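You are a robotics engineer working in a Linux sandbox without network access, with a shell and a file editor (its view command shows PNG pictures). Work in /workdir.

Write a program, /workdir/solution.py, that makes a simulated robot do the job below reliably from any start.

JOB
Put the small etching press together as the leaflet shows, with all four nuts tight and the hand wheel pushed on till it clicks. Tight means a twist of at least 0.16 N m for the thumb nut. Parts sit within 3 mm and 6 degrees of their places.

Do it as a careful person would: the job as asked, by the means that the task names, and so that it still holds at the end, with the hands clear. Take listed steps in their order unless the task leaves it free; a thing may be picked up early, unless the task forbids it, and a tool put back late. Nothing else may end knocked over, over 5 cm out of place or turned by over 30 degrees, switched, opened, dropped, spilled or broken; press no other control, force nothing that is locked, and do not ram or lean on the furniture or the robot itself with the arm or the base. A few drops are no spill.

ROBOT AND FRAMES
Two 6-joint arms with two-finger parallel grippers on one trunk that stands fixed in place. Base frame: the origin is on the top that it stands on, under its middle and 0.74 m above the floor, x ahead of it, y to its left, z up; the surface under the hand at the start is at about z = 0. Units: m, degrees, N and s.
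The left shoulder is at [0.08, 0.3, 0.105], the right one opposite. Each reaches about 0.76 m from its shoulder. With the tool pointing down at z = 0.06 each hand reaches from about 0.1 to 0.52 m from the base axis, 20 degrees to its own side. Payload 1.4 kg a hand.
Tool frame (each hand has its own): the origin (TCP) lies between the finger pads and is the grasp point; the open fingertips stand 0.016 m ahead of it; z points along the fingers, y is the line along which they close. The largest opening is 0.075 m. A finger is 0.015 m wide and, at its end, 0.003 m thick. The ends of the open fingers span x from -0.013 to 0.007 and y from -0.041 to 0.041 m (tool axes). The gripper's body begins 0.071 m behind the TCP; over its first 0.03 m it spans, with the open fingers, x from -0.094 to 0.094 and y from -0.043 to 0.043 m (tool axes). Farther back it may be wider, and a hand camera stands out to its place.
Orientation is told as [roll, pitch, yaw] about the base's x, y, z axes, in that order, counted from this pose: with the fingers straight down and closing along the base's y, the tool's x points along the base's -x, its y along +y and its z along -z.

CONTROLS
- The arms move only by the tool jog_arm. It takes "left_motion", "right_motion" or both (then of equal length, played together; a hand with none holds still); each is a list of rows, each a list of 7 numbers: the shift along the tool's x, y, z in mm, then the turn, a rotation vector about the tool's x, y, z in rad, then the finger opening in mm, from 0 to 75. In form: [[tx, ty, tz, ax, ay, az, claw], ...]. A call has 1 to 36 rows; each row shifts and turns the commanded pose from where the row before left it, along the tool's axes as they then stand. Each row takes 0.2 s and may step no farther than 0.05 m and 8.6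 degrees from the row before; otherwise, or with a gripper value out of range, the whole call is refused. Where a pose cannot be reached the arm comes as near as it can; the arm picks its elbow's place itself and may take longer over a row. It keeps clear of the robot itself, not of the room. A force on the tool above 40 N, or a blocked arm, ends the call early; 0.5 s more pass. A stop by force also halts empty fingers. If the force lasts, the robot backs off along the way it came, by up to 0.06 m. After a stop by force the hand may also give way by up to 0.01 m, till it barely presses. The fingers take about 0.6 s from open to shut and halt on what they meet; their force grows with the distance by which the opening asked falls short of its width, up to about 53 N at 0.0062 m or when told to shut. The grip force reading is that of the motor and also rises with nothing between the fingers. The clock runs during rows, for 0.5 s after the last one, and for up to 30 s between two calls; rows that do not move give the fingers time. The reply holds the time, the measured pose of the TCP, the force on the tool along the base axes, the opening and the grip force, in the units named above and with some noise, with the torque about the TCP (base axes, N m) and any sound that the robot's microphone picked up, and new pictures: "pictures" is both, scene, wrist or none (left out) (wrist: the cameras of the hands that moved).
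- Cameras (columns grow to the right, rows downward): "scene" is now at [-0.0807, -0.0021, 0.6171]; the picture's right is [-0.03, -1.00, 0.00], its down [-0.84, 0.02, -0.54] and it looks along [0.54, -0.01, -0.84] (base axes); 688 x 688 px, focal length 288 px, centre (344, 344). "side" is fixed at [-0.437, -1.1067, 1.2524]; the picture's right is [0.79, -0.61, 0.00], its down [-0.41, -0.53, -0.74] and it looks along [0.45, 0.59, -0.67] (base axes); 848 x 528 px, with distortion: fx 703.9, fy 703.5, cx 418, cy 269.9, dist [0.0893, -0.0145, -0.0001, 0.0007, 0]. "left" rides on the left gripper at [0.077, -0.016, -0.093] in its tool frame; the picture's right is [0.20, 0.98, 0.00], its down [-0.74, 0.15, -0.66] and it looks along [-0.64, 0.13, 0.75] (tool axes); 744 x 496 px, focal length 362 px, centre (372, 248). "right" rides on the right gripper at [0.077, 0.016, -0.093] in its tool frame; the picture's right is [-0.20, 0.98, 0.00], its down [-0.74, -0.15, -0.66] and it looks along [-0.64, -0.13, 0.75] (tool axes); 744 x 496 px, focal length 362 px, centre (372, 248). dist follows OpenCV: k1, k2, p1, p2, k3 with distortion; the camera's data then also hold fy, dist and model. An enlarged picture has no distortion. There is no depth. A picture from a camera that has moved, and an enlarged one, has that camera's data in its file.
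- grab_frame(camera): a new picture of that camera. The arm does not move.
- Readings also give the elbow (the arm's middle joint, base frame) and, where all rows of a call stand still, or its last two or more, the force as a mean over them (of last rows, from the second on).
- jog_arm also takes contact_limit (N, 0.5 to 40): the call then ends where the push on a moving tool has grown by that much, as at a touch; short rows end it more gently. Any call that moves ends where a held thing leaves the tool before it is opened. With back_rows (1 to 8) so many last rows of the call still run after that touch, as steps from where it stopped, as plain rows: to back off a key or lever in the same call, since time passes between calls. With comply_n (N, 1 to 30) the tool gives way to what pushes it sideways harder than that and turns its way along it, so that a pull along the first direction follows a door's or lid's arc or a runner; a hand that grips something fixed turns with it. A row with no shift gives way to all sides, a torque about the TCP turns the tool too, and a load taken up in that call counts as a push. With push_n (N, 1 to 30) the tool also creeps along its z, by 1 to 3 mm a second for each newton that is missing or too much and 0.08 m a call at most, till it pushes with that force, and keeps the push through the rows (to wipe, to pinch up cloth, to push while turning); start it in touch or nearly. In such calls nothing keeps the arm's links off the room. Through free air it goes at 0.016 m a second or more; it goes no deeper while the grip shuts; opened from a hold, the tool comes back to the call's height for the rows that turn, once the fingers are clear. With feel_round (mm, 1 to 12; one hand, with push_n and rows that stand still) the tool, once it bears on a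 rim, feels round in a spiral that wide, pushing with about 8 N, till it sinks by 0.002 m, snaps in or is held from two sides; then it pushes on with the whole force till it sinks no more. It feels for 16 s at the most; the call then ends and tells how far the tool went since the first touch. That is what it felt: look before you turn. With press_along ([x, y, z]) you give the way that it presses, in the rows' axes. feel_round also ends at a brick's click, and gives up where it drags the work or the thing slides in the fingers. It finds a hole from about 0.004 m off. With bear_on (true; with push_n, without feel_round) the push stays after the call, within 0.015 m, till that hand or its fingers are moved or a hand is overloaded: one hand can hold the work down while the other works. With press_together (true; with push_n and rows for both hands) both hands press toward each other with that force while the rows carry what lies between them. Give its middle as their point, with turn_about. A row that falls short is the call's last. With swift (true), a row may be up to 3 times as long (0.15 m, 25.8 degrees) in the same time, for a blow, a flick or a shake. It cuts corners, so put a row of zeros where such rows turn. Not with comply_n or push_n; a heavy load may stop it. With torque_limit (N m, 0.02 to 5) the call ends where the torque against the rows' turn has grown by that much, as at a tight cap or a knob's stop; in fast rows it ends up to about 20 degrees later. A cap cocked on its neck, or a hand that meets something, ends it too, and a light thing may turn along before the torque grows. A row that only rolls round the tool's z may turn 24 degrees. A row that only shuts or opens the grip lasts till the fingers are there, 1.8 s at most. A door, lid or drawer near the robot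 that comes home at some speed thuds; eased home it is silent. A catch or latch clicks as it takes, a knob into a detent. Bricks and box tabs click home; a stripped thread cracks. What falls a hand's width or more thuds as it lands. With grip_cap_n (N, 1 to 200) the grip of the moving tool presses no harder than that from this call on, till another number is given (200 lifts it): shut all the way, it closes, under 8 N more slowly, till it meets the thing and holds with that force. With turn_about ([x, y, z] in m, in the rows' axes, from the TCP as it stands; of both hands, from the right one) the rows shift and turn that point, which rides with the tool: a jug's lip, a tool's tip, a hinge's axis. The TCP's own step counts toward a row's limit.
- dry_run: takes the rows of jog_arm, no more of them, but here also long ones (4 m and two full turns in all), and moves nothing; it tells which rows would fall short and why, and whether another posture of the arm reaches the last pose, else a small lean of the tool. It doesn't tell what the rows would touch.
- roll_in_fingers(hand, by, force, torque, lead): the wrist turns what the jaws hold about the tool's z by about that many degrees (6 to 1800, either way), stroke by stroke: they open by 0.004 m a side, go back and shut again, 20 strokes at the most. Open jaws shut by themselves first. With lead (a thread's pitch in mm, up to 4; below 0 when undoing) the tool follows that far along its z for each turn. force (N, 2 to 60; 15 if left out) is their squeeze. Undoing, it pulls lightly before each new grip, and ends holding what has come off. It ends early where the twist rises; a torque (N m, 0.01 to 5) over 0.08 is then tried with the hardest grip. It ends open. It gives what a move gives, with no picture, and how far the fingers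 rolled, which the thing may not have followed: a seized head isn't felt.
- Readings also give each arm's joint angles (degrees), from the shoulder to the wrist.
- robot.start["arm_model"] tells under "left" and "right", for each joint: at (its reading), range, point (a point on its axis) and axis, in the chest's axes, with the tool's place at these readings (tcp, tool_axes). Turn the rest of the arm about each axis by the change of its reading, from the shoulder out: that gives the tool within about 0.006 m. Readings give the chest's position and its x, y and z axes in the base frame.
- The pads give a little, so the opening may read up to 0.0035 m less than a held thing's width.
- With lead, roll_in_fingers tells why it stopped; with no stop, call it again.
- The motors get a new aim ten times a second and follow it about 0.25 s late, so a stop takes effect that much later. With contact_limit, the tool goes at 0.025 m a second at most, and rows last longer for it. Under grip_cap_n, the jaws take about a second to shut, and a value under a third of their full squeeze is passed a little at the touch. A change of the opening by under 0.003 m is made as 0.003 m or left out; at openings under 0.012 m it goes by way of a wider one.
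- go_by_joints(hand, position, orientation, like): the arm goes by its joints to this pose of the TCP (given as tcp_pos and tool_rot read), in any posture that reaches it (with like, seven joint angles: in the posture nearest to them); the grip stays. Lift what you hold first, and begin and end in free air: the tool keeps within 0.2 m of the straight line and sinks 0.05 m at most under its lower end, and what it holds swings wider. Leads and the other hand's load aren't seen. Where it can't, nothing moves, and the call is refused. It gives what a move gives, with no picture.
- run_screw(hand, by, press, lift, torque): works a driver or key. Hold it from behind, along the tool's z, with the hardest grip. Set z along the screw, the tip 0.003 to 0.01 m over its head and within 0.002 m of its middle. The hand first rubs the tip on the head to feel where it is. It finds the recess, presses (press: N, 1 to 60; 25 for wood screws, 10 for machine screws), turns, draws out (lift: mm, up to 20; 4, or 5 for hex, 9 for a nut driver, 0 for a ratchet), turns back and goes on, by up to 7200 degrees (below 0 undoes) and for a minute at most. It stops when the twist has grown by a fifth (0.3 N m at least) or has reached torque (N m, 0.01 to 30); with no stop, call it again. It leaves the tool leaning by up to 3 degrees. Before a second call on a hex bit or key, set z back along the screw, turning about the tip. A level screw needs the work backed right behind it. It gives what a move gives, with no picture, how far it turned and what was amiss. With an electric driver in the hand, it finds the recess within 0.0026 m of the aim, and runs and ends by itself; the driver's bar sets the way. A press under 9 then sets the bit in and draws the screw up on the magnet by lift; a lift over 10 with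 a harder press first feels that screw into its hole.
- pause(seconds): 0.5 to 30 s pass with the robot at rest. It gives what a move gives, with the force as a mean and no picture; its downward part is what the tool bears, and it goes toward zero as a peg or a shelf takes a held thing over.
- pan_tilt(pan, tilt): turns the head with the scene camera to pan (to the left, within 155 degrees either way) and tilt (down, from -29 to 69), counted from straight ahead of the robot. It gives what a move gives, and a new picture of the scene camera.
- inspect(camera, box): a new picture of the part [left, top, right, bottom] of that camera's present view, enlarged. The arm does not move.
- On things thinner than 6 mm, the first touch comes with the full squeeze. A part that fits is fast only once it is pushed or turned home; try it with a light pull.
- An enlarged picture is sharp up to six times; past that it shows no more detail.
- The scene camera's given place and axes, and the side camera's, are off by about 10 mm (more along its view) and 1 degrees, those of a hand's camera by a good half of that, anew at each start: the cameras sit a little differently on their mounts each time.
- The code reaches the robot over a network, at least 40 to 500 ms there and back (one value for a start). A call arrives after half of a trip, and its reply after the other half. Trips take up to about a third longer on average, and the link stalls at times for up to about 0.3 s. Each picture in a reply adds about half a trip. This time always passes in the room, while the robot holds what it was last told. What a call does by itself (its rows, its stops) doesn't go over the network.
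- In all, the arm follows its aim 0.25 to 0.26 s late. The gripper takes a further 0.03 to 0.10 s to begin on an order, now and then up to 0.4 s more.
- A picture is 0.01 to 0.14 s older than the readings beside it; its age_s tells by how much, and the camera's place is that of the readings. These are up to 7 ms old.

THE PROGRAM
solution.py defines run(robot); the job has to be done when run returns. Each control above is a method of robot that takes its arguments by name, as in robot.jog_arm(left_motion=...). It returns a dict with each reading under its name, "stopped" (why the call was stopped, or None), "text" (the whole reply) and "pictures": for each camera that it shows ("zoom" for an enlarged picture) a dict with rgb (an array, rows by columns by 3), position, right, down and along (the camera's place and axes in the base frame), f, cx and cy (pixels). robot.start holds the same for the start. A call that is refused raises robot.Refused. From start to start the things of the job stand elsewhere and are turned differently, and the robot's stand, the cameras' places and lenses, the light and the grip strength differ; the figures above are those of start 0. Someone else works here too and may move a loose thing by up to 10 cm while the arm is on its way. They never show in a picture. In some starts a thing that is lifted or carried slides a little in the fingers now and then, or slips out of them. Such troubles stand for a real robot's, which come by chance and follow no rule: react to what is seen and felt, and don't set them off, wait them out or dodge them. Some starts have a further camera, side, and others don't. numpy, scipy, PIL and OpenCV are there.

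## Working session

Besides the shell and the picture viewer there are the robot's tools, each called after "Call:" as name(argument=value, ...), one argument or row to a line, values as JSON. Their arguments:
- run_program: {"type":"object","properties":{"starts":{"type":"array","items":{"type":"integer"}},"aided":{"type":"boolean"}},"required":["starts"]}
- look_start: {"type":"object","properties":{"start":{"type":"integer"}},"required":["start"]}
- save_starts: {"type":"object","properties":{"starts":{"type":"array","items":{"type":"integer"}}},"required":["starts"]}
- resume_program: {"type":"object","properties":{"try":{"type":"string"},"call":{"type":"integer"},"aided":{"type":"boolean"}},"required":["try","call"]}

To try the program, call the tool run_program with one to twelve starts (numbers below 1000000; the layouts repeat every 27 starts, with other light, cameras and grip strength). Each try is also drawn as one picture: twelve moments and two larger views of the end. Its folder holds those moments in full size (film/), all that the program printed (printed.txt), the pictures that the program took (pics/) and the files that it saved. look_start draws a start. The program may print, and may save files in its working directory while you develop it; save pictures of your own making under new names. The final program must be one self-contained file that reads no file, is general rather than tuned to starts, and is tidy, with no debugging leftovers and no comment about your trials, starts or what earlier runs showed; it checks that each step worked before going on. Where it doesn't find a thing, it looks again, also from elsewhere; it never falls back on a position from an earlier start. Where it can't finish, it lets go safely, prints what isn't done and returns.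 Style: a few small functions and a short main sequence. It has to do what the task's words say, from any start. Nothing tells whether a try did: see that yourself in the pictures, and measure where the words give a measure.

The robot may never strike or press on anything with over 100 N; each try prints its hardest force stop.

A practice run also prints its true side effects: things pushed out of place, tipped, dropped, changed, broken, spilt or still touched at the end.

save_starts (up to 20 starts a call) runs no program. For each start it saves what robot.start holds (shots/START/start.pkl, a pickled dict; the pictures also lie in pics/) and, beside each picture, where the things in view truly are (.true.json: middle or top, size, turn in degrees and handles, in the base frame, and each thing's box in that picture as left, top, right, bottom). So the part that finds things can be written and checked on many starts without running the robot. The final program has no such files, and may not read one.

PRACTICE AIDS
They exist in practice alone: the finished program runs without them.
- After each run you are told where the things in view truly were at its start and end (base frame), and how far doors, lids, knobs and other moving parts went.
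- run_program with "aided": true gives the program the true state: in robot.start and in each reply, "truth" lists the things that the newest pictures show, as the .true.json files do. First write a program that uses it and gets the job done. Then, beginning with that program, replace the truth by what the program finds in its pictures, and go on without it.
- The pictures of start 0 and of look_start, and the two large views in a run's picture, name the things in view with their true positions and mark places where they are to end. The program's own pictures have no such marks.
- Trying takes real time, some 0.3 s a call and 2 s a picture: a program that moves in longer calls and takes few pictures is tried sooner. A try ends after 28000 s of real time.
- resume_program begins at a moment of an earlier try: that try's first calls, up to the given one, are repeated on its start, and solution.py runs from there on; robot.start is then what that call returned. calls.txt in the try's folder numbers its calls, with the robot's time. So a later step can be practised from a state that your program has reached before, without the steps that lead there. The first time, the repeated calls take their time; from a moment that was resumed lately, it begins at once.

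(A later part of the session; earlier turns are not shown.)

```bash
cd /workdir; ls; ls runs | tail -5; wc -l dev/*.py; cat solution.py
```

```text
dev
pics
runs
shots
solution.py
start0
019_start3
020_start3
021_start3
022_start3
023_start3
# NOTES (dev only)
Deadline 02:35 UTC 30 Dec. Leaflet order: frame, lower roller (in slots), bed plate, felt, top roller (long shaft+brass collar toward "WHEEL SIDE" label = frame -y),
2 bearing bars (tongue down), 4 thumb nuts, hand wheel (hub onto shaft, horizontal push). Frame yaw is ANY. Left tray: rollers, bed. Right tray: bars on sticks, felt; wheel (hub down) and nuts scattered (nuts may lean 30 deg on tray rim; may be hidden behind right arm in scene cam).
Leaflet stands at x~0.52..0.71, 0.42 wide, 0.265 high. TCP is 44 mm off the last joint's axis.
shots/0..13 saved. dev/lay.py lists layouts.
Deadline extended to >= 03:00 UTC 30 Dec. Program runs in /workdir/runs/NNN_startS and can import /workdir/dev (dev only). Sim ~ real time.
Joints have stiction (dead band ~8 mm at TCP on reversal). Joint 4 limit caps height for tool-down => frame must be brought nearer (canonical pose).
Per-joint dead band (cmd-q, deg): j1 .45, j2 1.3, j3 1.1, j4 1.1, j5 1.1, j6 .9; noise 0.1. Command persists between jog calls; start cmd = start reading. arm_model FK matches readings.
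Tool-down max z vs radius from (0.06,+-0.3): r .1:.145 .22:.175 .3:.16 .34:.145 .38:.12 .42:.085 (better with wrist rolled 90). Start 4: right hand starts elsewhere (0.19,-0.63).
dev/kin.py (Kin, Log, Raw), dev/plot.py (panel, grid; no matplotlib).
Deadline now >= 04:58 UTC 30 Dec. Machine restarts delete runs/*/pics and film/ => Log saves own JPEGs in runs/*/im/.
Wrist cam: fingers enter from picture bottom, tips near (283,225)/(510,187) right cam at 75 mm; camera is a ~25mm cube on a stalk. Pole base near (0.04,0).
    16 dev/a1.py
     2 dev/build.py
    14 dev/c1.py
    13 dev/f1.py
    23 dev/f2.py
    27 dev/f3.py
    32 dev/f4.py
    11 dev/fm.py
    23 dev/k1.py
    28 dev/k2.py
    10 dev/k3.py
    89 dev/kin.py
     9 dev/lay.py
     8 dev/lay2.py
    13 dev/lg.py
    47 dev/mot.py
   207 dev/p_1geo.py
   119 dev/p_2vis.py
   265 dev/p_3arm.py
   114 dev/p_5job.py
   159 dev/p_6part.py
    15 dev/p_8wheel.py
    27 dev/pfit.py
    21 dev/plot.py
   879 dev/press.py
    75 dev/rig.py
    13 dev/s1.py
    13 dev/s2.py
     9 dev/show.py
    13 dev/t1.py
   143 dev/vis.py
  2437 total
import sys; sys.path.insert(0,'/workdir/dev')
from rig import *
def run(robot):
    robot=hook(robot); job=load(robot,15,'p5'); job.left.aim=job.left.q; job.right.aim=job.right.q
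    hand_over(job); print(job.loose['hand wheel'][0][:3,3],tr(robot,'wheel')); save(job,'handed')
    arm=job.left; part=WHEEL
    take(job,arm,part,job.loose[part.name].pop(0)); print(arm.width,fmt(gap(inv(part.grip),arm.held)),tr(robot,'wheel')); save(job,'taken')
    part=part._replace(slack=.0145,turns=1)
    lay_in(job,arm,part); print(fmt(arm.miss(arm.frame@part.seat)),tr(robot,'wheel'),tr(robot,'press frame')); save(job,'on')
```

```bash
cd /workdir/dev; cat p_1geo.py p_2vis.py
```

```text
"""Assemble the small etching press.

Every part has a solid model that is matched to the edges in the pictures. The hand cameras measure
the held part against the frame, and the arms are steered joint by joint through their friction.
"""
import contextlib
import copy
import functools
from typing import NamedTuple

import cv2
import numpy as np
from numpy.linalg import inv, norm
from scipy.optimize import least_squares
from scipy.spatial import ConvexHull
from scipy.spatial.transform import Rotation

MM = 1e-3
DEG = np.pi / 180


class Trouble(Exception):
    """A step did not work out."""


# ---------------------------------------------------------------- poses (4 x 4, metres)

def rot(vector):
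    return Rotation.from_rotvec(vector).as_matrix()


def pose(turn=np.eye(3), place=(0, 0, 0)):
    out = np.eye(4)
    out[:3, :3], out[:3, 3] = turn, place
    return out


def shift(x=0, y=0, z=0):
    return pose(place=(x, y, z))


def spin(axis, degrees):
    return pose(Rotation.from_euler(axis, degrees, degrees=True).as_matrix())


def twist(step):
    return pose(rot(step[3:]), step[:3])


def untwist(a):
    return np.r_[a[:3, 3], Rotation.from_matrix(a[:3, :3]).as_rotvec()]


def apply(a, points):
    return np.asarray(points) @ a[:3, :3].T + a[:3, 3]


def between(a, b, share):
    return a @ twist(share * untwist(inv(a) @ b))


def gap(a, b):
    """The shift and the turn that lead from a to b, along the outer axes."""
    return np.r_[b[:3, 3] - a[:3, 3], Rotation.from_matrix(b[:3, :3] @ a[:3, :3].T).as_rotvec()]


def yaw_of(a):
    return np.arctan2(a[1, 0], a[0, 0]) / DEG


def wrap(degrees):
    return (degrees + 180) % 360 - 180


def flat(x, y, z, yaw=0):
    return shift(x, y, z) @ spin('z', yaw)


def upright(a, z=0):
    return flat(*a[:2, 3], z, yaw_of(a))


def pinch(x, y, z, heading, lean=0):
    """A tool pose with the fingertips at this point; lean tips the fingers away from the camera."""
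    return flat(x, y, z, heading) @ spin('y', 180 - lean) @ shift(z=-15.5 * MM)


# ---------------------------------------------------------------- solid models (given in mm)

def box(xs, ys, zs):
    return [(x, y, z) for x in xs for y in ys for z in zs]


def drum(rings, at=(0, 0, 0), axis=2, sides=32):
    t = np.arange(sides) * 2 * np.pi / sides
    points = [np.c_[r * np.cos(t), r * np.sin(t), np.full(sides, h)] for r, h in rings]
    return np.roll(np.vstack(points), axis - 2, 1) + at


def hull_edges(corners, step):
    """Points along the edges of a convex piece: place, direction and both faces' normals."""
    hull, rows = ConvexHull(corners), []
    for i, (face, others) in enumerate(zip(hull.simplices, hull.neighbors)):
        for j, other in enumerate(others):
            n1, n2 = hull.equations[[i, other], :3]
            if other > i and n1 @ n2 < 0.9999:
                a, b = corners[np.delete(face, j)]
                count = max(1, round(norm(b - a) / step))
                rows += [np.r_[a + (b - a) * (k + .5) / count, (b - a) / norm(b - a), n1, n2] for k in range(count)]
    return np.array(rows)


def ring_edges(radius, x, y, z):
    t = np.arange(20) * np.pi / 10
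    out, up = np.c_[np.cos(t), np.sin(t), 0 * t], np.tile([0., 0, 1], (len(t), 1))
    return np.c_[(out * radius + (x, y, z)) * MM, np.cross(up, out), up, up]


class Shape:
    """Convex pieces with their edges; plain pieces only hide things, rings are circles on top faces."""

    def __init__(self, pieces, plain=(), rings=(), step=2.0):
        corners = [np.array(piece, float) * MM for piece in (*pieces, *plain)]
        self.corners = np.vstack(corners)
        self.planes = [np.unique(ConvexHull(c).equations.round(7), axis=0) for c in corners]
        edges = [self.exposed(hull_edges(c, step * MM), k) for k, c in enumerate(corners[:len(pieces)])]
        self.edges = np.vstack(edges + [ring_edges(*ring) for ring in rings])

    def exposed(self, edges, own):
        for a, b in ((6, 9), (9, 6)):
            for k, planes in enumerate(self.planes):
                beside = edges[:, :3] + .2 * MM * (edges[:, a:a + 3] - .5 * edges[:, b:b + 3])
                edges = edges[((beside @ planes[:, :3].T + planes[:, 3]).max(1) > 0) | (k == own)]
        return edges

    def plus(self, other, at, exact):
        """This shape with another on it, whose edges count only where its place is exact."""
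        both = copy.copy(self)
        both.planes = self.planes + [planes @ inv(at) for planes in other.planes]
        if exact:
            ways = (other.edges[:, 3:].reshape(-1, 3) @ at[:3, :3].T).reshape(-1, 9)
            both.edges = np.vstack([self.edges, np.c_[apply(at, other.edges[:, :3]), ways]])
        return both

    def hides(self, eye, points):
        rays = points - eye
        end, hidden = 1 - .4 * MM / norm(rays, axis=1), np.zeros(len(points), bool)
        for planes in self.planes:
            slope = rays @ planes[:, :3].T + 1e-13
            t = -(planes[:, :3] @ eye + planes[:, 3] + .03 * MM) / slope
            hidden |= np.where(slope < 0, t, 0).max(1, initial=0) < np.minimum(np.where(slope > 0, t, 9).min(1), end)
        return hidden

    def seen_from(self, eye):
        """The visible edge points, and how much each counts: outlines more than creases."""
        e = self.edges
        rays = (eye - e[:, :3]) / norm(eye - e[:, :3], axis=1)[:, None]
        a, b, bend = (e[:, 6:9] * rays).sum(1), (e[:, 9:] * rays).sum(1), (e[:, 6:9] * e[:, 9:]).sum(1)
        facing = np.minimum(a, b) > .15
        weight = np.where((a * b < 0) | facing & (bend > .9999), 1, .4 * (facing & (bend < .8)))
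        keep = weight > 0
        keep[keep] = ~self.hides(eye, e[keep, :3])
        return e[keep], weight[keep]


def frame_shape():
    pieces = [box((-100, 100), (-55, 55), (0, 5.2))]
    for a in (1, -1):
        pieces += [box((a * 74.7, a * 84.6), (-33.5, 33.5), (5.2, 38)), box((-5.8, 5.8), (a * 35, a * 46.5), (5.2, 19.5))]
        for b in (1, -1):
            post = ((5.8, 5.2), (43.6, 5.2), (35.5, 77.5), (8.4, 77.5), (5.8, 74.9))
            pieces += [[(a * x, b * y, z) for y in (35, 46.5) for x, z in post],
                       drum([(3.35, 77.5), (3.35, 98), (1.9, 100)], (a * 26, b * 40.8, 0), sides=16),
                       box((a * 74.7, a * 84.6), (b * 30.5, b * 33.5), (38, 42.7))]
    return Shape(pieces, step=2.5)


def roller_shape(front, collar=()):
    return Shape([drum([(12.5, -33.7), (14, -32.2), (14, 32.2), (12.5, 33.7)], axis=1),
                  drum([(5, -33.7), (5, -49.8), (4, -50.8)], axis=1, sides=16),
                  drum([(5, 33.7), (5, front - 1), (4, front)], axis=1, sides=16), *collar])


@functools.cache
def finger_shape(opening):
    tip, knee = box((-6.5, 5.5), (0, 2.76), (15.5,)), box((-27.4, 7.2), (0, 6.4), (-12.8,))
    root, block = box((-55.8, 7.2), (2.05, 19.3), (-44.1,)), box((-60, 7.3), (1.9, 22), (-44.1, -66))

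    def both(*pieces):
        return [[(x, side * (y + opening / 2), z) for x, y, z in piece] for piece in pieces for side in (1, -1)]
    return Shape(both(tip + knee, knee + root), both(block) + [box((-94, -15), (-62, 62), (-62, -100))], step=1.5)


SHAPES = {
    'frame': frame_shape(),
    'lower roller': roller_shape(51),
    'top roller': roller_shape(71, [drum([(7.5, 50.7), (7.5, 53.5)], axis=1, sides=16)]),
    'bed plate': Shape([box((-100, 100), (-28, 28), (0, 6))]),
    'felt': Shape([box((-55, 55), (-26, 26), (0, 4))]),
    'bearing bar': Shape([box((-37, 37), (-8, 8), (0, 9.8)), box((-4.9, 4.9), (-5.7, 5.7), (-9, 0))],
                         rings=[(3.7, x, 0, 9.8) for x in (26, -26)]),
    'thumb nut': Shape([drum([(11.3, 4.1), (11.3, 14)])], [drum([(7, 0), (7, 4.1)])], [(3.2, 0, 0, 14)]),
    'hand wheel': Shape([drum([(26, 17), (28, 19), (28, 26.2), (26, 28.2)]), drum([(10, 0), (10, 17)])],
                        rings=[(7.8, 0, 0, 29), (22, 0, 0, 28.2)]),
}


# ---------------------------------------------------------------- matching models to pictures

class View:
    """A picture, where its camera is taken to be, and the shapes that stand in the way."""

    def __init__(self, picture, place=None, blockers=()):
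        self.rgb, self.f = picture['rgb'], picture['f']
        self.centre = np.array([picture['cx'], picture['cy']]) - .5
        self.size = np.array(self.rgb.shape[1::-1])
        self.pose = camera_pose(picture) if place is None else place
        self.blockers = list(blockers)
        self.smooth = cv2.GaussianBlur(self.rgb.astype(np.float32), (0, 0), .8)

    def move(self, place):
        self.blockers = [(shape, place @ inv(self.pose) @ at) for shape, at in self.blockers]
        self.pose = place

    def pixels(self, points):
        local = (points - self.pose[:3, 3]) @ self.pose[:3, :3]
        return local[..., :2] / np.maximum(local[..., 2:], MM) * self.f + self.centre

    def outline(self, shape, at):
        """The visible edge points of a shape, their pixels, their normals in the picture, their weights."""
        eye = self.pose[:3, 3]
        edges, weight = shape.seen_from(apply(inv(at), eye))
        points = apply(at, edges[:, :3])
        pixels = self.pixels(points)
        keep = ((pixels > 4) & (pixels < self.size - 5)).all(1)
        for other, place in self.blockers:
            keep[keep] = ~other.hides(apply(inv(place), eye), apply(inv(place), points[keep]))
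        along = self.pixels(points + .1 * MM * edges[:, 3:6] @ at[:3, :3].T) - pixels
        normals = along[:, ::-1] * (1, -1) / (norm(along, axis=1)[:, None] + 1e-12)
        return edges[keep, :3], pixels[keep], normals[keep], weight[keep]

    def nearest(self):
        """For each of twelve directions and each pixel, the nearest edge of that direction."""
        gx, gy = (cv2.Sobel(np.sqrt(self.smooth), -1, k, 1 - k) * 12.5 for k in (1, 0))
        edge = cv2.Canny(gx.astype(np.int16), gy.astype(np.int16), 12, 24, L2gradient=True) > 0
        angle, maps = .5 * np.arctan2(2 * (gx * gy).sum(2), (gx * gx - gy * gy).sum(2)), []
        for way in np.arange(12) * np.pi / 12:
            on = edge & (np.abs(np.sin(angle - np.float32(way))) < .3)
            on[0, 0] = True
            label = cv2.distanceTransformWithLabels(np.uint8(~on), cv2.DIST_L2, 5, labelType=cv2.DIST_LABEL_PIXEL)[1]
            maps.append(np.argwhere(on)[:, ::-1].astype(np.int16)[label - 1])
        return np.array(maps)

    def probe(self, pixels, normals, reach):
        """How far along each normal the best edge lies, and how strong it is."""
        steps = np.arange(-reach - 1, reach + 1.1, .5)
        line = pixels[:, None] + steps[:, None] * normals[:, None]
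        profile = sum(cv2.remap(self.smooth, np.float32(line + side * normals[:, None, ::-1] * (1, -1)), None,
                                cv2.INTER_LINEAR, borderMode=cv2.BORDER_REPLICATE) for side in (-1.5, 0, 1.5)) / 3
        slope = norm((profile[:, 2:] - profile[:, :-2]) / np.sqrt(4 * profile.mean(1, keepdims=True) + 20), axis=2)
        a, b, c, steps = slope[:, :-2], slope[:, 1:-1], slope[:, 2:], steps[2:-2]
        merit = np.sqrt(b) * ((b >= a) & (b > c)) * np.exp(-(steps / reach) ** 2)
        best = np.arange(len(pixels)), merit.argmax(1)
        a, b, c = a[best], b[best], c[best]
        return steps[best[1]] + .25 * (a - c) / np.minimum(a - 2 * b + c, -1e-6), b * (merit[best] > 0)

    def slopes(self, at, points, normals, freedom):
        start = self.pixels(apply(at, points))
        moved = [self.pixels(apply(at @ twist(way * 1e-3), points)) for way in freedom]
        return ((np.array(moved) - start) * normals).sum(2).T * 1e3


def camera_pose(picture):
    axes = np.c_[picture['right'], picture['down'], picture['along']]
    return pose(Rotation.from_matrix(axes).as_matrix(), picture['position'])


def freedom(at, about, shifts, turns):
    """Twists of a thing at a pose that shift it (mm) along and turn it (degrees) about another pose's axes."""
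    change, sizes = inv(at) @ about, np.r_[np.ones(3) * shifts * MM, np.ones(3) * turns * DEG]
    return np.array([untwist(change @ twist(way * 1e-3) @ inv(change)) * 1e3 for way in np.diag(sizes) if way.any()])


def search(view, shape, at, ways, tries):
    """Slide many guesses onto the nearest edges; gives the best as amounts of the ways."""
    points, _, normals, weight = view.outline(shape, at)
    points, normals, weight = (a[::len(points) // 200 + 1] for a in (points, normals, weight))
    slopes, weight = view.slopes(at, points, normals, ways), weight * 12 / weight.sum()
    squares = (slopes[:, :, None] * slopes[:, None]).reshape(len(points), -1)
    direction = np.round(np.arctan2(normals[:, 1], normals[:, 0]) * 12 / np.pi).astype(int) % 12
    guesses = np.random.default_rng(0).normal(size=(tries, len(ways))) * np.linspace(0, 1.8, tries)[:, None]
    for scale in (12, 9, 7, 5, 4, 4, 3, 3, 2, 2, 1.5):
        steps = guesses @ ways
        pixels = view.pixels(apply(at, points @ rot(steps[:, 3:]).transpose(0, 2, 1) + steps[:, None, :3]))
        cell = np.clip(pixels.round(), 0, view.size - 1).astype(int)
        miss = view.nearest[direction, cell[..., 1], cell[..., 0]] - pixels
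        close = 1 / (1 + (miss ** 2).sum(2) / scale ** 2)
        order = np.argsort(.02 * (guesses ** 2).sum(1) - close @ weight)
        trust = close ** 2 * weight * 4 / scale ** 2
        stiffness = (trust @ squares).reshape(len(guesses), len(ways), -1) + .3 * np.eye(len(ways))
        pull = (trust * (miss * normals).sum(2)) @ slopes - .1 * guesses
        guesses = (guesses + np.linalg.solve(stiffness, pull[..., None])[..., 0])[order[:max(20, len(order) * 3 // 4)]]
    return guesses[0]


def match(view, shape, at, ways, tries=400):
    """The pose near a guess at which a shape fits the picture, and the share of its edges that are there."""
    if len(view.outline(shape, at)[0]) < 15:
        return at, 0.
    amounts = search(view, shape, at, ways, tries)
    at = at @ twist(amounts @ ways)
    for reach in (5, 4, 3, 2, 2):
        points, pixels, normals, weight = view.outline(shape, at)
        if len(points) < 15:
            return at, 0.
        offset, strength = view.probe(pixels, normals, reach)
        slopes, more = view.slopes(at, points, normals, ways), np.zeros(len(ways))
        for _ in range(4):
            rest = offset - slopes @ more
            trust = np.clip((strength - .15) / .6, 0, 1) / (1 + (rest / (.35 * reach)) ** 2) ** 2 / (.6 * reach) ** 2
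            more = np.linalg.solve(slopes.T @ (slopes * trust[:, None]) + np.eye(len(ways)), slopes.T @ (trust * offset) - amounts)
        amounts, at = amounts + more, at @ twist(more @ ways)
    return at, np.average((np.abs(rest) < 1.2) & (strength > .25), weights=weight)
```

```bash
cd /workdir/dev; cat p_3arm.py
```

```text
# ---------------------------------------------------------------- arms

HIGH = .14  # the tool clears the frame at this height
JOINTS = [0, 1, 3, 4, 5, 6]
FRICTION = np.array([.69, 1.32, 1.13, 1.18, 1.33, .9]) * DEG  # how far the command leads a moving joint
PLAY = np.array([.21, .06, .05, .06, .19, .09]) * DEG  # how far its reading leads it
RUN_UP = np.array([.9, .8, 1, -1, 1.7, 1.2]) * DEG  # a shorter move sticks and jumps


def ease(count):
    return .5 - .5 * np.cos(np.linspace(0, np.pi, count + 1)[1:])


class Arm:
    """One arm. Joint angles count as the motors do; poses are the true ones, as far as they are known."""

    def __init__(self, robot, side):
        self.robot, self.side = robot, side
        model, chest = robot.start['arm_model'][side], np.array(robot.start['chest position'])
        self.home = np.radians(model['at'])[JOINTS]
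        self.low, self.high = (np.radians(model['range'])[JOINTS] + (2.5 * DEG, -2.5 * DEG)).T
        self.points, self.axes = np.array(model['point'])[JOINTS] + chest, np.array(model['axis'])[JOINTS]
        self.tool = pose(Rotation.from_matrix(np.transpose(model['tool_axes'])).as_matrix(), model['tcp'] + chest)
        self.errors, self.sightings, self.frame, self.held = np.zeros(9), [], None, np.eye(4)
        self.command, self.bias, self.claw, self.adrift = self.home, np.zeros(6), 75, False
        self.read(robot.start)
        self.command = self.aim = self.q
        self.mount = inv(self.chain(self.q)[0]) @ camera_pose(robot.start['pictures'][side])

    def chain(self, q):
        """The tool's pose by the motors, and its Jacobian."""
        at, axes, points = np.eye(4), [], []
        for turn, axis, point in zip(rot(self.axes * (q - self.home)[:, None]), self.axes, self.points):
            axes.append(at[:3, :3] @ axis)
            points.append(apply(at, point))
            at = at @ pose(turn, point - turn @ point)
        at = at @ self.tool
        return at, np.vstack([np.cross(axes, at[:3, 3] - points).T, np.transpose(axes)])

    def solve(self, goal, q, low=-np.inf, high=np.inf):
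        """Joint angles for a pose; at a joint's end the tool leans rather than miss the place."""
        weight = np.array([1, 1, 1, .03, .03, .03])
        for _ in range(40):
            at, jacobian = self.chain(q)
            miss, jacobian, free = weight * gap(at, goal), jacobian * weight[:, None], np.ones(6, bool)
            for _ in range(2):
                used = jacobian * free
                step = np.linalg.solve(used.T @ used + 1e-7 * np.eye(6), used.T @ miss)
                free &= ~((q >= high) & (step > 0) | (q <= low) & (step < 0))
            q = np.clip(q + step * .3 / max(.3, np.abs(step).max()), low, high)
            if np.abs(step).max() < 1e-5:
                break
        return q

    def place(self, q, errors=None):
        errors = self.errors if errors is None else errors
        return shift(*errors[6:]) @ self.chain(q + errors[:6])[0]

    def joints(self, goal, near=None):
        offset = self.errors[:6]
        near = self.posture(goal) if near is None else near
        return self.solve(shift(*-self.errors[6:]) @ goal, near + offset, self.low + offset, self.high + offset) - offset

    def reaches(self, goal):
        return norm(gap(self.place(self.joints(goal)), goal) / (.002, .002, .002, .04, .04, .04)) < 1

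    def strain(self, goal):
        """How awkward a pose is: a rolled wrist counts a little, joints at their ends count a lot."""
        q = self.joints(goal)
        ends = np.maximum(6 * DEG - np.minimum(q - self.low, self.high - q), 0).sum()
        return .1 * q[5] ** 2 + 5 * ends + 30 * norm(gap(self.place(q), goal) * (10, 10, 10, 1, 1, 1))

    def posture(self, goal):
        """Rough joint angles for a pose, with the elbow up."""
        out = goal[:3, 3] - .1 * goal[:3, 2] - self.points[0]
        bearing, heading = np.arctan2(out[1], out[0]), np.arctan2(-goal[0, 1], goal[1, 1])
        roll = wrap((heading - bearing) / DEG) * DEG
        return np.array([bearing * np.sign(self.axes[0, 2]), .2, 1.6, 1.2, np.pi / 2, -roll * np.sign(self.axes[0, 2])])

    @property
    def pose(self):
        return self.place(self.q)

    def read(self, reply):
        turn = Rotation.from_euler('xyz', reply[self.side + '_tool_rot'], degrees=True).as_matrix()
        at = pose(turn, reply[self.side + '_tcp_pos']) @ spin('y', 180)
        q = self.solve(at, np.radians(reply[self.side + '_joint angles'])[JOINTS])
        self.q = q - PLAY * np.clip((self.command - q - self.bias) / (FRICTION - PLAY), -1, 1)
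        self.width, self.reply = reply[self.side + '_width'] / MM, reply

    def learn(self, frame):
        """Fit the joints' offsets so that the frame, seen from many postures, stands upright and in one place."""
        in_tool = inv(self.pose) @ frame
        self.sightings = [s for s in self.sightings if np.abs(s[0] - self.q).max() > 4 * DEG][-11:] + [(self.q, in_tool)]

        def misses(errors):
            seen = np.array([gap(upright(frame), self.place(q, errors) @ at) for q, at in self.sightings])
            seen -= seen.mean(0) * (1, 1, 0, 0, 0, 1)
            return np.r_[np.ravel(seen / (MM, MM, MM, .005, .005, .012)), errors / (.01, .01, .01, .04, .04, .05, .008, .008, .004)]
        self.errors = least_squares(misses, self.errors, loss='soft_l1', x_scale=.01, max_nfev=8).x
        return self.pose @ in_tool

    def rows(self, commands):
        """Rows for jog_arm that pass through these commanded joint angles, and the angles of each row."""
        steps = [self.command]
        for command in commands:
            change = gap(self.chain(steps[-1])[0], self.chain(command)[0])
            count = int(max(norm(change[:3]) / .04, norm(change[3:]) / .135)) + 1
            steps += list(np.linspace(steps[-1], command, count + 1)[1:])
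        poses = [self.chain(q)[0] for q in steps]
        moves = [untwist(inv(a) @ b) / (MM, MM, MM, 1, 1, 1) for a, b in zip(poses, poses[1:])]
        return [[*move.tolist(), float(self.claw)] for move in moves], steps[1:]

    def send(self, commands, **options):
        rows, steps = self.rows(commands)
        for k in range(0, len(rows), 36):
            reply = self.robot.jog_arm(**{self.side + '_motion': rows[k:k + 36]}, **options)
            self.command = steps[k:k + 36][-1]
            self.read(reply)
            if reply['stopped'] or 'out of reach' in reply['text']:
                self.lose_track()
                raise Trouble(f"the {self.side} arm was stopped ({reply['stopped'] or 'out of reach'})")

    def lose_track(self):
        self.command, self.bias, self.adrift = self.q, np.zeros(6), True

    def reset(self):
        """In free air: make sure of the command, which the robot changes by itself at a stop or a release."""
        if self.adrift:
            at = self.chain(self.command)[0] @ spin('y', 180)
            self.read(self.robot.go_by_joints(
                hand=self.side, position=at[:3, 3].tolist(), like=self.reply[self.side + '_joint angles'],
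                orientation=Rotation.from_matrix(at[:3, :3]).as_euler('xyz', degrees=True).tolist()))
            self.adrift = False

    def follow(self, path, free=True, **options):
        """Move through these joint angles, each joint led by its friction and its load."""
        start, commands = self.q, []
        lead, way, anchor = np.clip(self.command - start - self.bias, -.6 * FRICTION, .6 * FRICTION), np.zeros(6), start
        idle = np.abs(np.array(path) - start).max(0) < .2 * DEG
        for q in path:
            moves = (np.abs(q - anchor) > .03 * DEG) & ~idle
            way, anchor = np.where(moves, np.sign(q - anchor), way), np.where(moves, q, anchor)
            lead = np.where(moves, way * FRICTION, lead)
            commands.append(np.clip(anchor + self.bias + lead, self.low - 2 * DEG, self.high + 2 * DEG))
        self.send(commands, **options)
        went = free & (np.abs(np.array(path) - path[-1]).max(0) > .7 * DEG)
        self.bias = self.bias + went * np.clip(.6 * (self.command - self.q - lead - self.bias), -.7 * DEG, .7 * DEG)
        self.aim = np.where(idle, self.aim, self.command - lead - self.bias)

    def line(self, goal, step=.01, free=True):
        start, path = self.pose, [self.q]
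        change = gap(start, goal)
        for share in ease(int(max(norm(change[:3]) / step, norm(change[3:]) / step / 7)) + 3):
            path.append(self.joints(between(start, goal, share), path[-1]))
        self.follow(path[1:], free)

    def miss(self, goal):
        """Where the held thing is, seen from its goal."""
        return untwist(inv(goal) @ self.pose @ self.held)

    def run_up(self, q, run):
        """Come to these angles from one side, so that the friction is the same each time."""
        count = int(np.abs(q - run - self.q).max() / .03) + 3
        self.follow([self.q + (q - run - self.q) * share for share in ease(count)] + list(np.linspace(q - run, q, 7)[1:]))

    def approach(self, goal):
        q = self.joints(goal @ inv(self.held), self.q)
        run = np.linalg.solve(self.chain(q)[1], np.r_[goal[:3, 2] * -.006, 0, 0, 0])
        self.run_up(q, np.where(np.abs(run) > .5 * DEG, np.sign(run) * np.maximum(np.abs(run), np.abs(RUN_UP)), RUN_UP))

    def nudge(self, goal):
        """Make good the held thing's sideways miss with the wrist alone."""
        at, jacobian = self.chain(self.q + self.errors[:6])
        speeds = jacobian[:3] + np.cross(jacobian[3:].T, at[:3, :3] @ self.held[:3, 3]).T
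        slopes = np.vstack([goal[:3, :2].T @ speeds, goal[:3, 2] @ jacobian[3:]])
        change = np.r_[0, 0, 0, np.linalg.solve(slopes[:, 3:], -self.miss(goal)[[0, 1, 5]])]
        moves = np.abs(change) > np.array([1, 1, 1, .08, .08, .4]) * DEG
        self.run_up(np.where(moves, self.aim + .6 * change, self.q), RUN_UP * moves)

    def steer(self, look, within, tries=14):
        """Bring the held thing to the goal that look() finds in each new picture, that closely across its z."""
        for _ in range(tries):
            goal = look()
            miss = self.miss(goal)
            note('STEER', fmt(miss))
            if max(norm(miss[:2]), abs(miss[2]), norm(miss[3:5]) * .07) > max(2.5 * MM, within):
                self.approach(goal)
            elif norm(miss[[0, 1, 5]] * (1, 1, .025)) > within:
                self.nudge(goal)
            else:
                return goal
        return look()

    def dip(self, depth):
        """Go down by the shoulder alone, which is straight down at the height of the studs."""
        change = np.eye(6)[1] * -depth / self.chain(self.q)[1][2, 1]
        self.follow(np.linspace(self.q, self.q + change, 7)[1:], False)

    def slide(self, goal, height, step=.002, free=False):
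        """Take the held thing straight to a height over its goal."""
        self.line(goal @ shift(z=height) @ inv(self.held), step, free)

    def lower(self, goal):
        """Take the held thing toward its goal until it bears on something; gives the height that is left."""
        while True:
            height = self.miss(goal)[2]
            step = np.clip(height + .004, .004, .01)
            self.slide(goal, height - step)
            left = self.miss(goal)[2]
            note('LOWER', fmt(self.miss(goal)))
            if height - left < .3 * step or left < -.002:
                return left

    def swing(self, goal):
        change = self.joints(goal) - self.q
        count = int(np.abs(change / (.07, .07, .07, .1, .1, .12)).max()) + 4
        self.follow([self.q + change * share for share in ease(count)])

    def travel(self, goal, height):
        """Go up to a height, over, and down to the goal."""
        def raised(at):
            return shift(z=max(0, height - at[2, 3])) @ at
        if self.pose[2, 3] < height - .01:
            self.line(raised(self.pose), .02)
        self.reset()
        self.swing(raised(goal))
        if goal[2, 3] < height - MM:
            self.line(goal, .02)

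    def drag(self, goals):
        """Take a load along: the command leads by more and more, until the joints keep up."""
        for goal in goals:
            q, lead = self.joints(goal, self.q), self.command - self.q
            self.send([np.clip(q + np.clip(lead, -.25, .25), self.low, self.high)])

    def park(self, outward=.36):
        sign = 1 if self.side == 'left' else -1
        self.travel(pinch(.56 - outward * .85, sign * outward, .135, sign * (outward - .3) * 250), HIGH)

    def relax(self):
        """Take the push out of the command."""
        self.bias = np.zeros(6)
        for _ in range(2):
            self.send(np.linspace(self.command, self.q, 3)[1:])

    def grip(self, opening, force=200):
        self.claw, self.adrift = opening, self.adrift or self.claw == 0
        with contextlib.suppress(Trouble):
            self.send([self.command], grip_cap_n=force)

    def view(self, blockers=()):
        picture = self.robot.grab_frame(camera=self.side)['pictures'][self.side]
        return View(picture, self.pose @ self.mount, [(finger_shape(round(self.width)), self.pose), *blockers])

    def find_fingers(self):
        """Measure where the camera sits on the hand."""
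        view = self.view()
        view.blockers = []
        seen, score = match(view, finger_shape(round(self.width, 1)), self.pose, freedom(self.pose, view.pose, 5, .5), 800)
        if score > .8:
            self.mount = inv(seen) @ view.pose
        return score > .8
```

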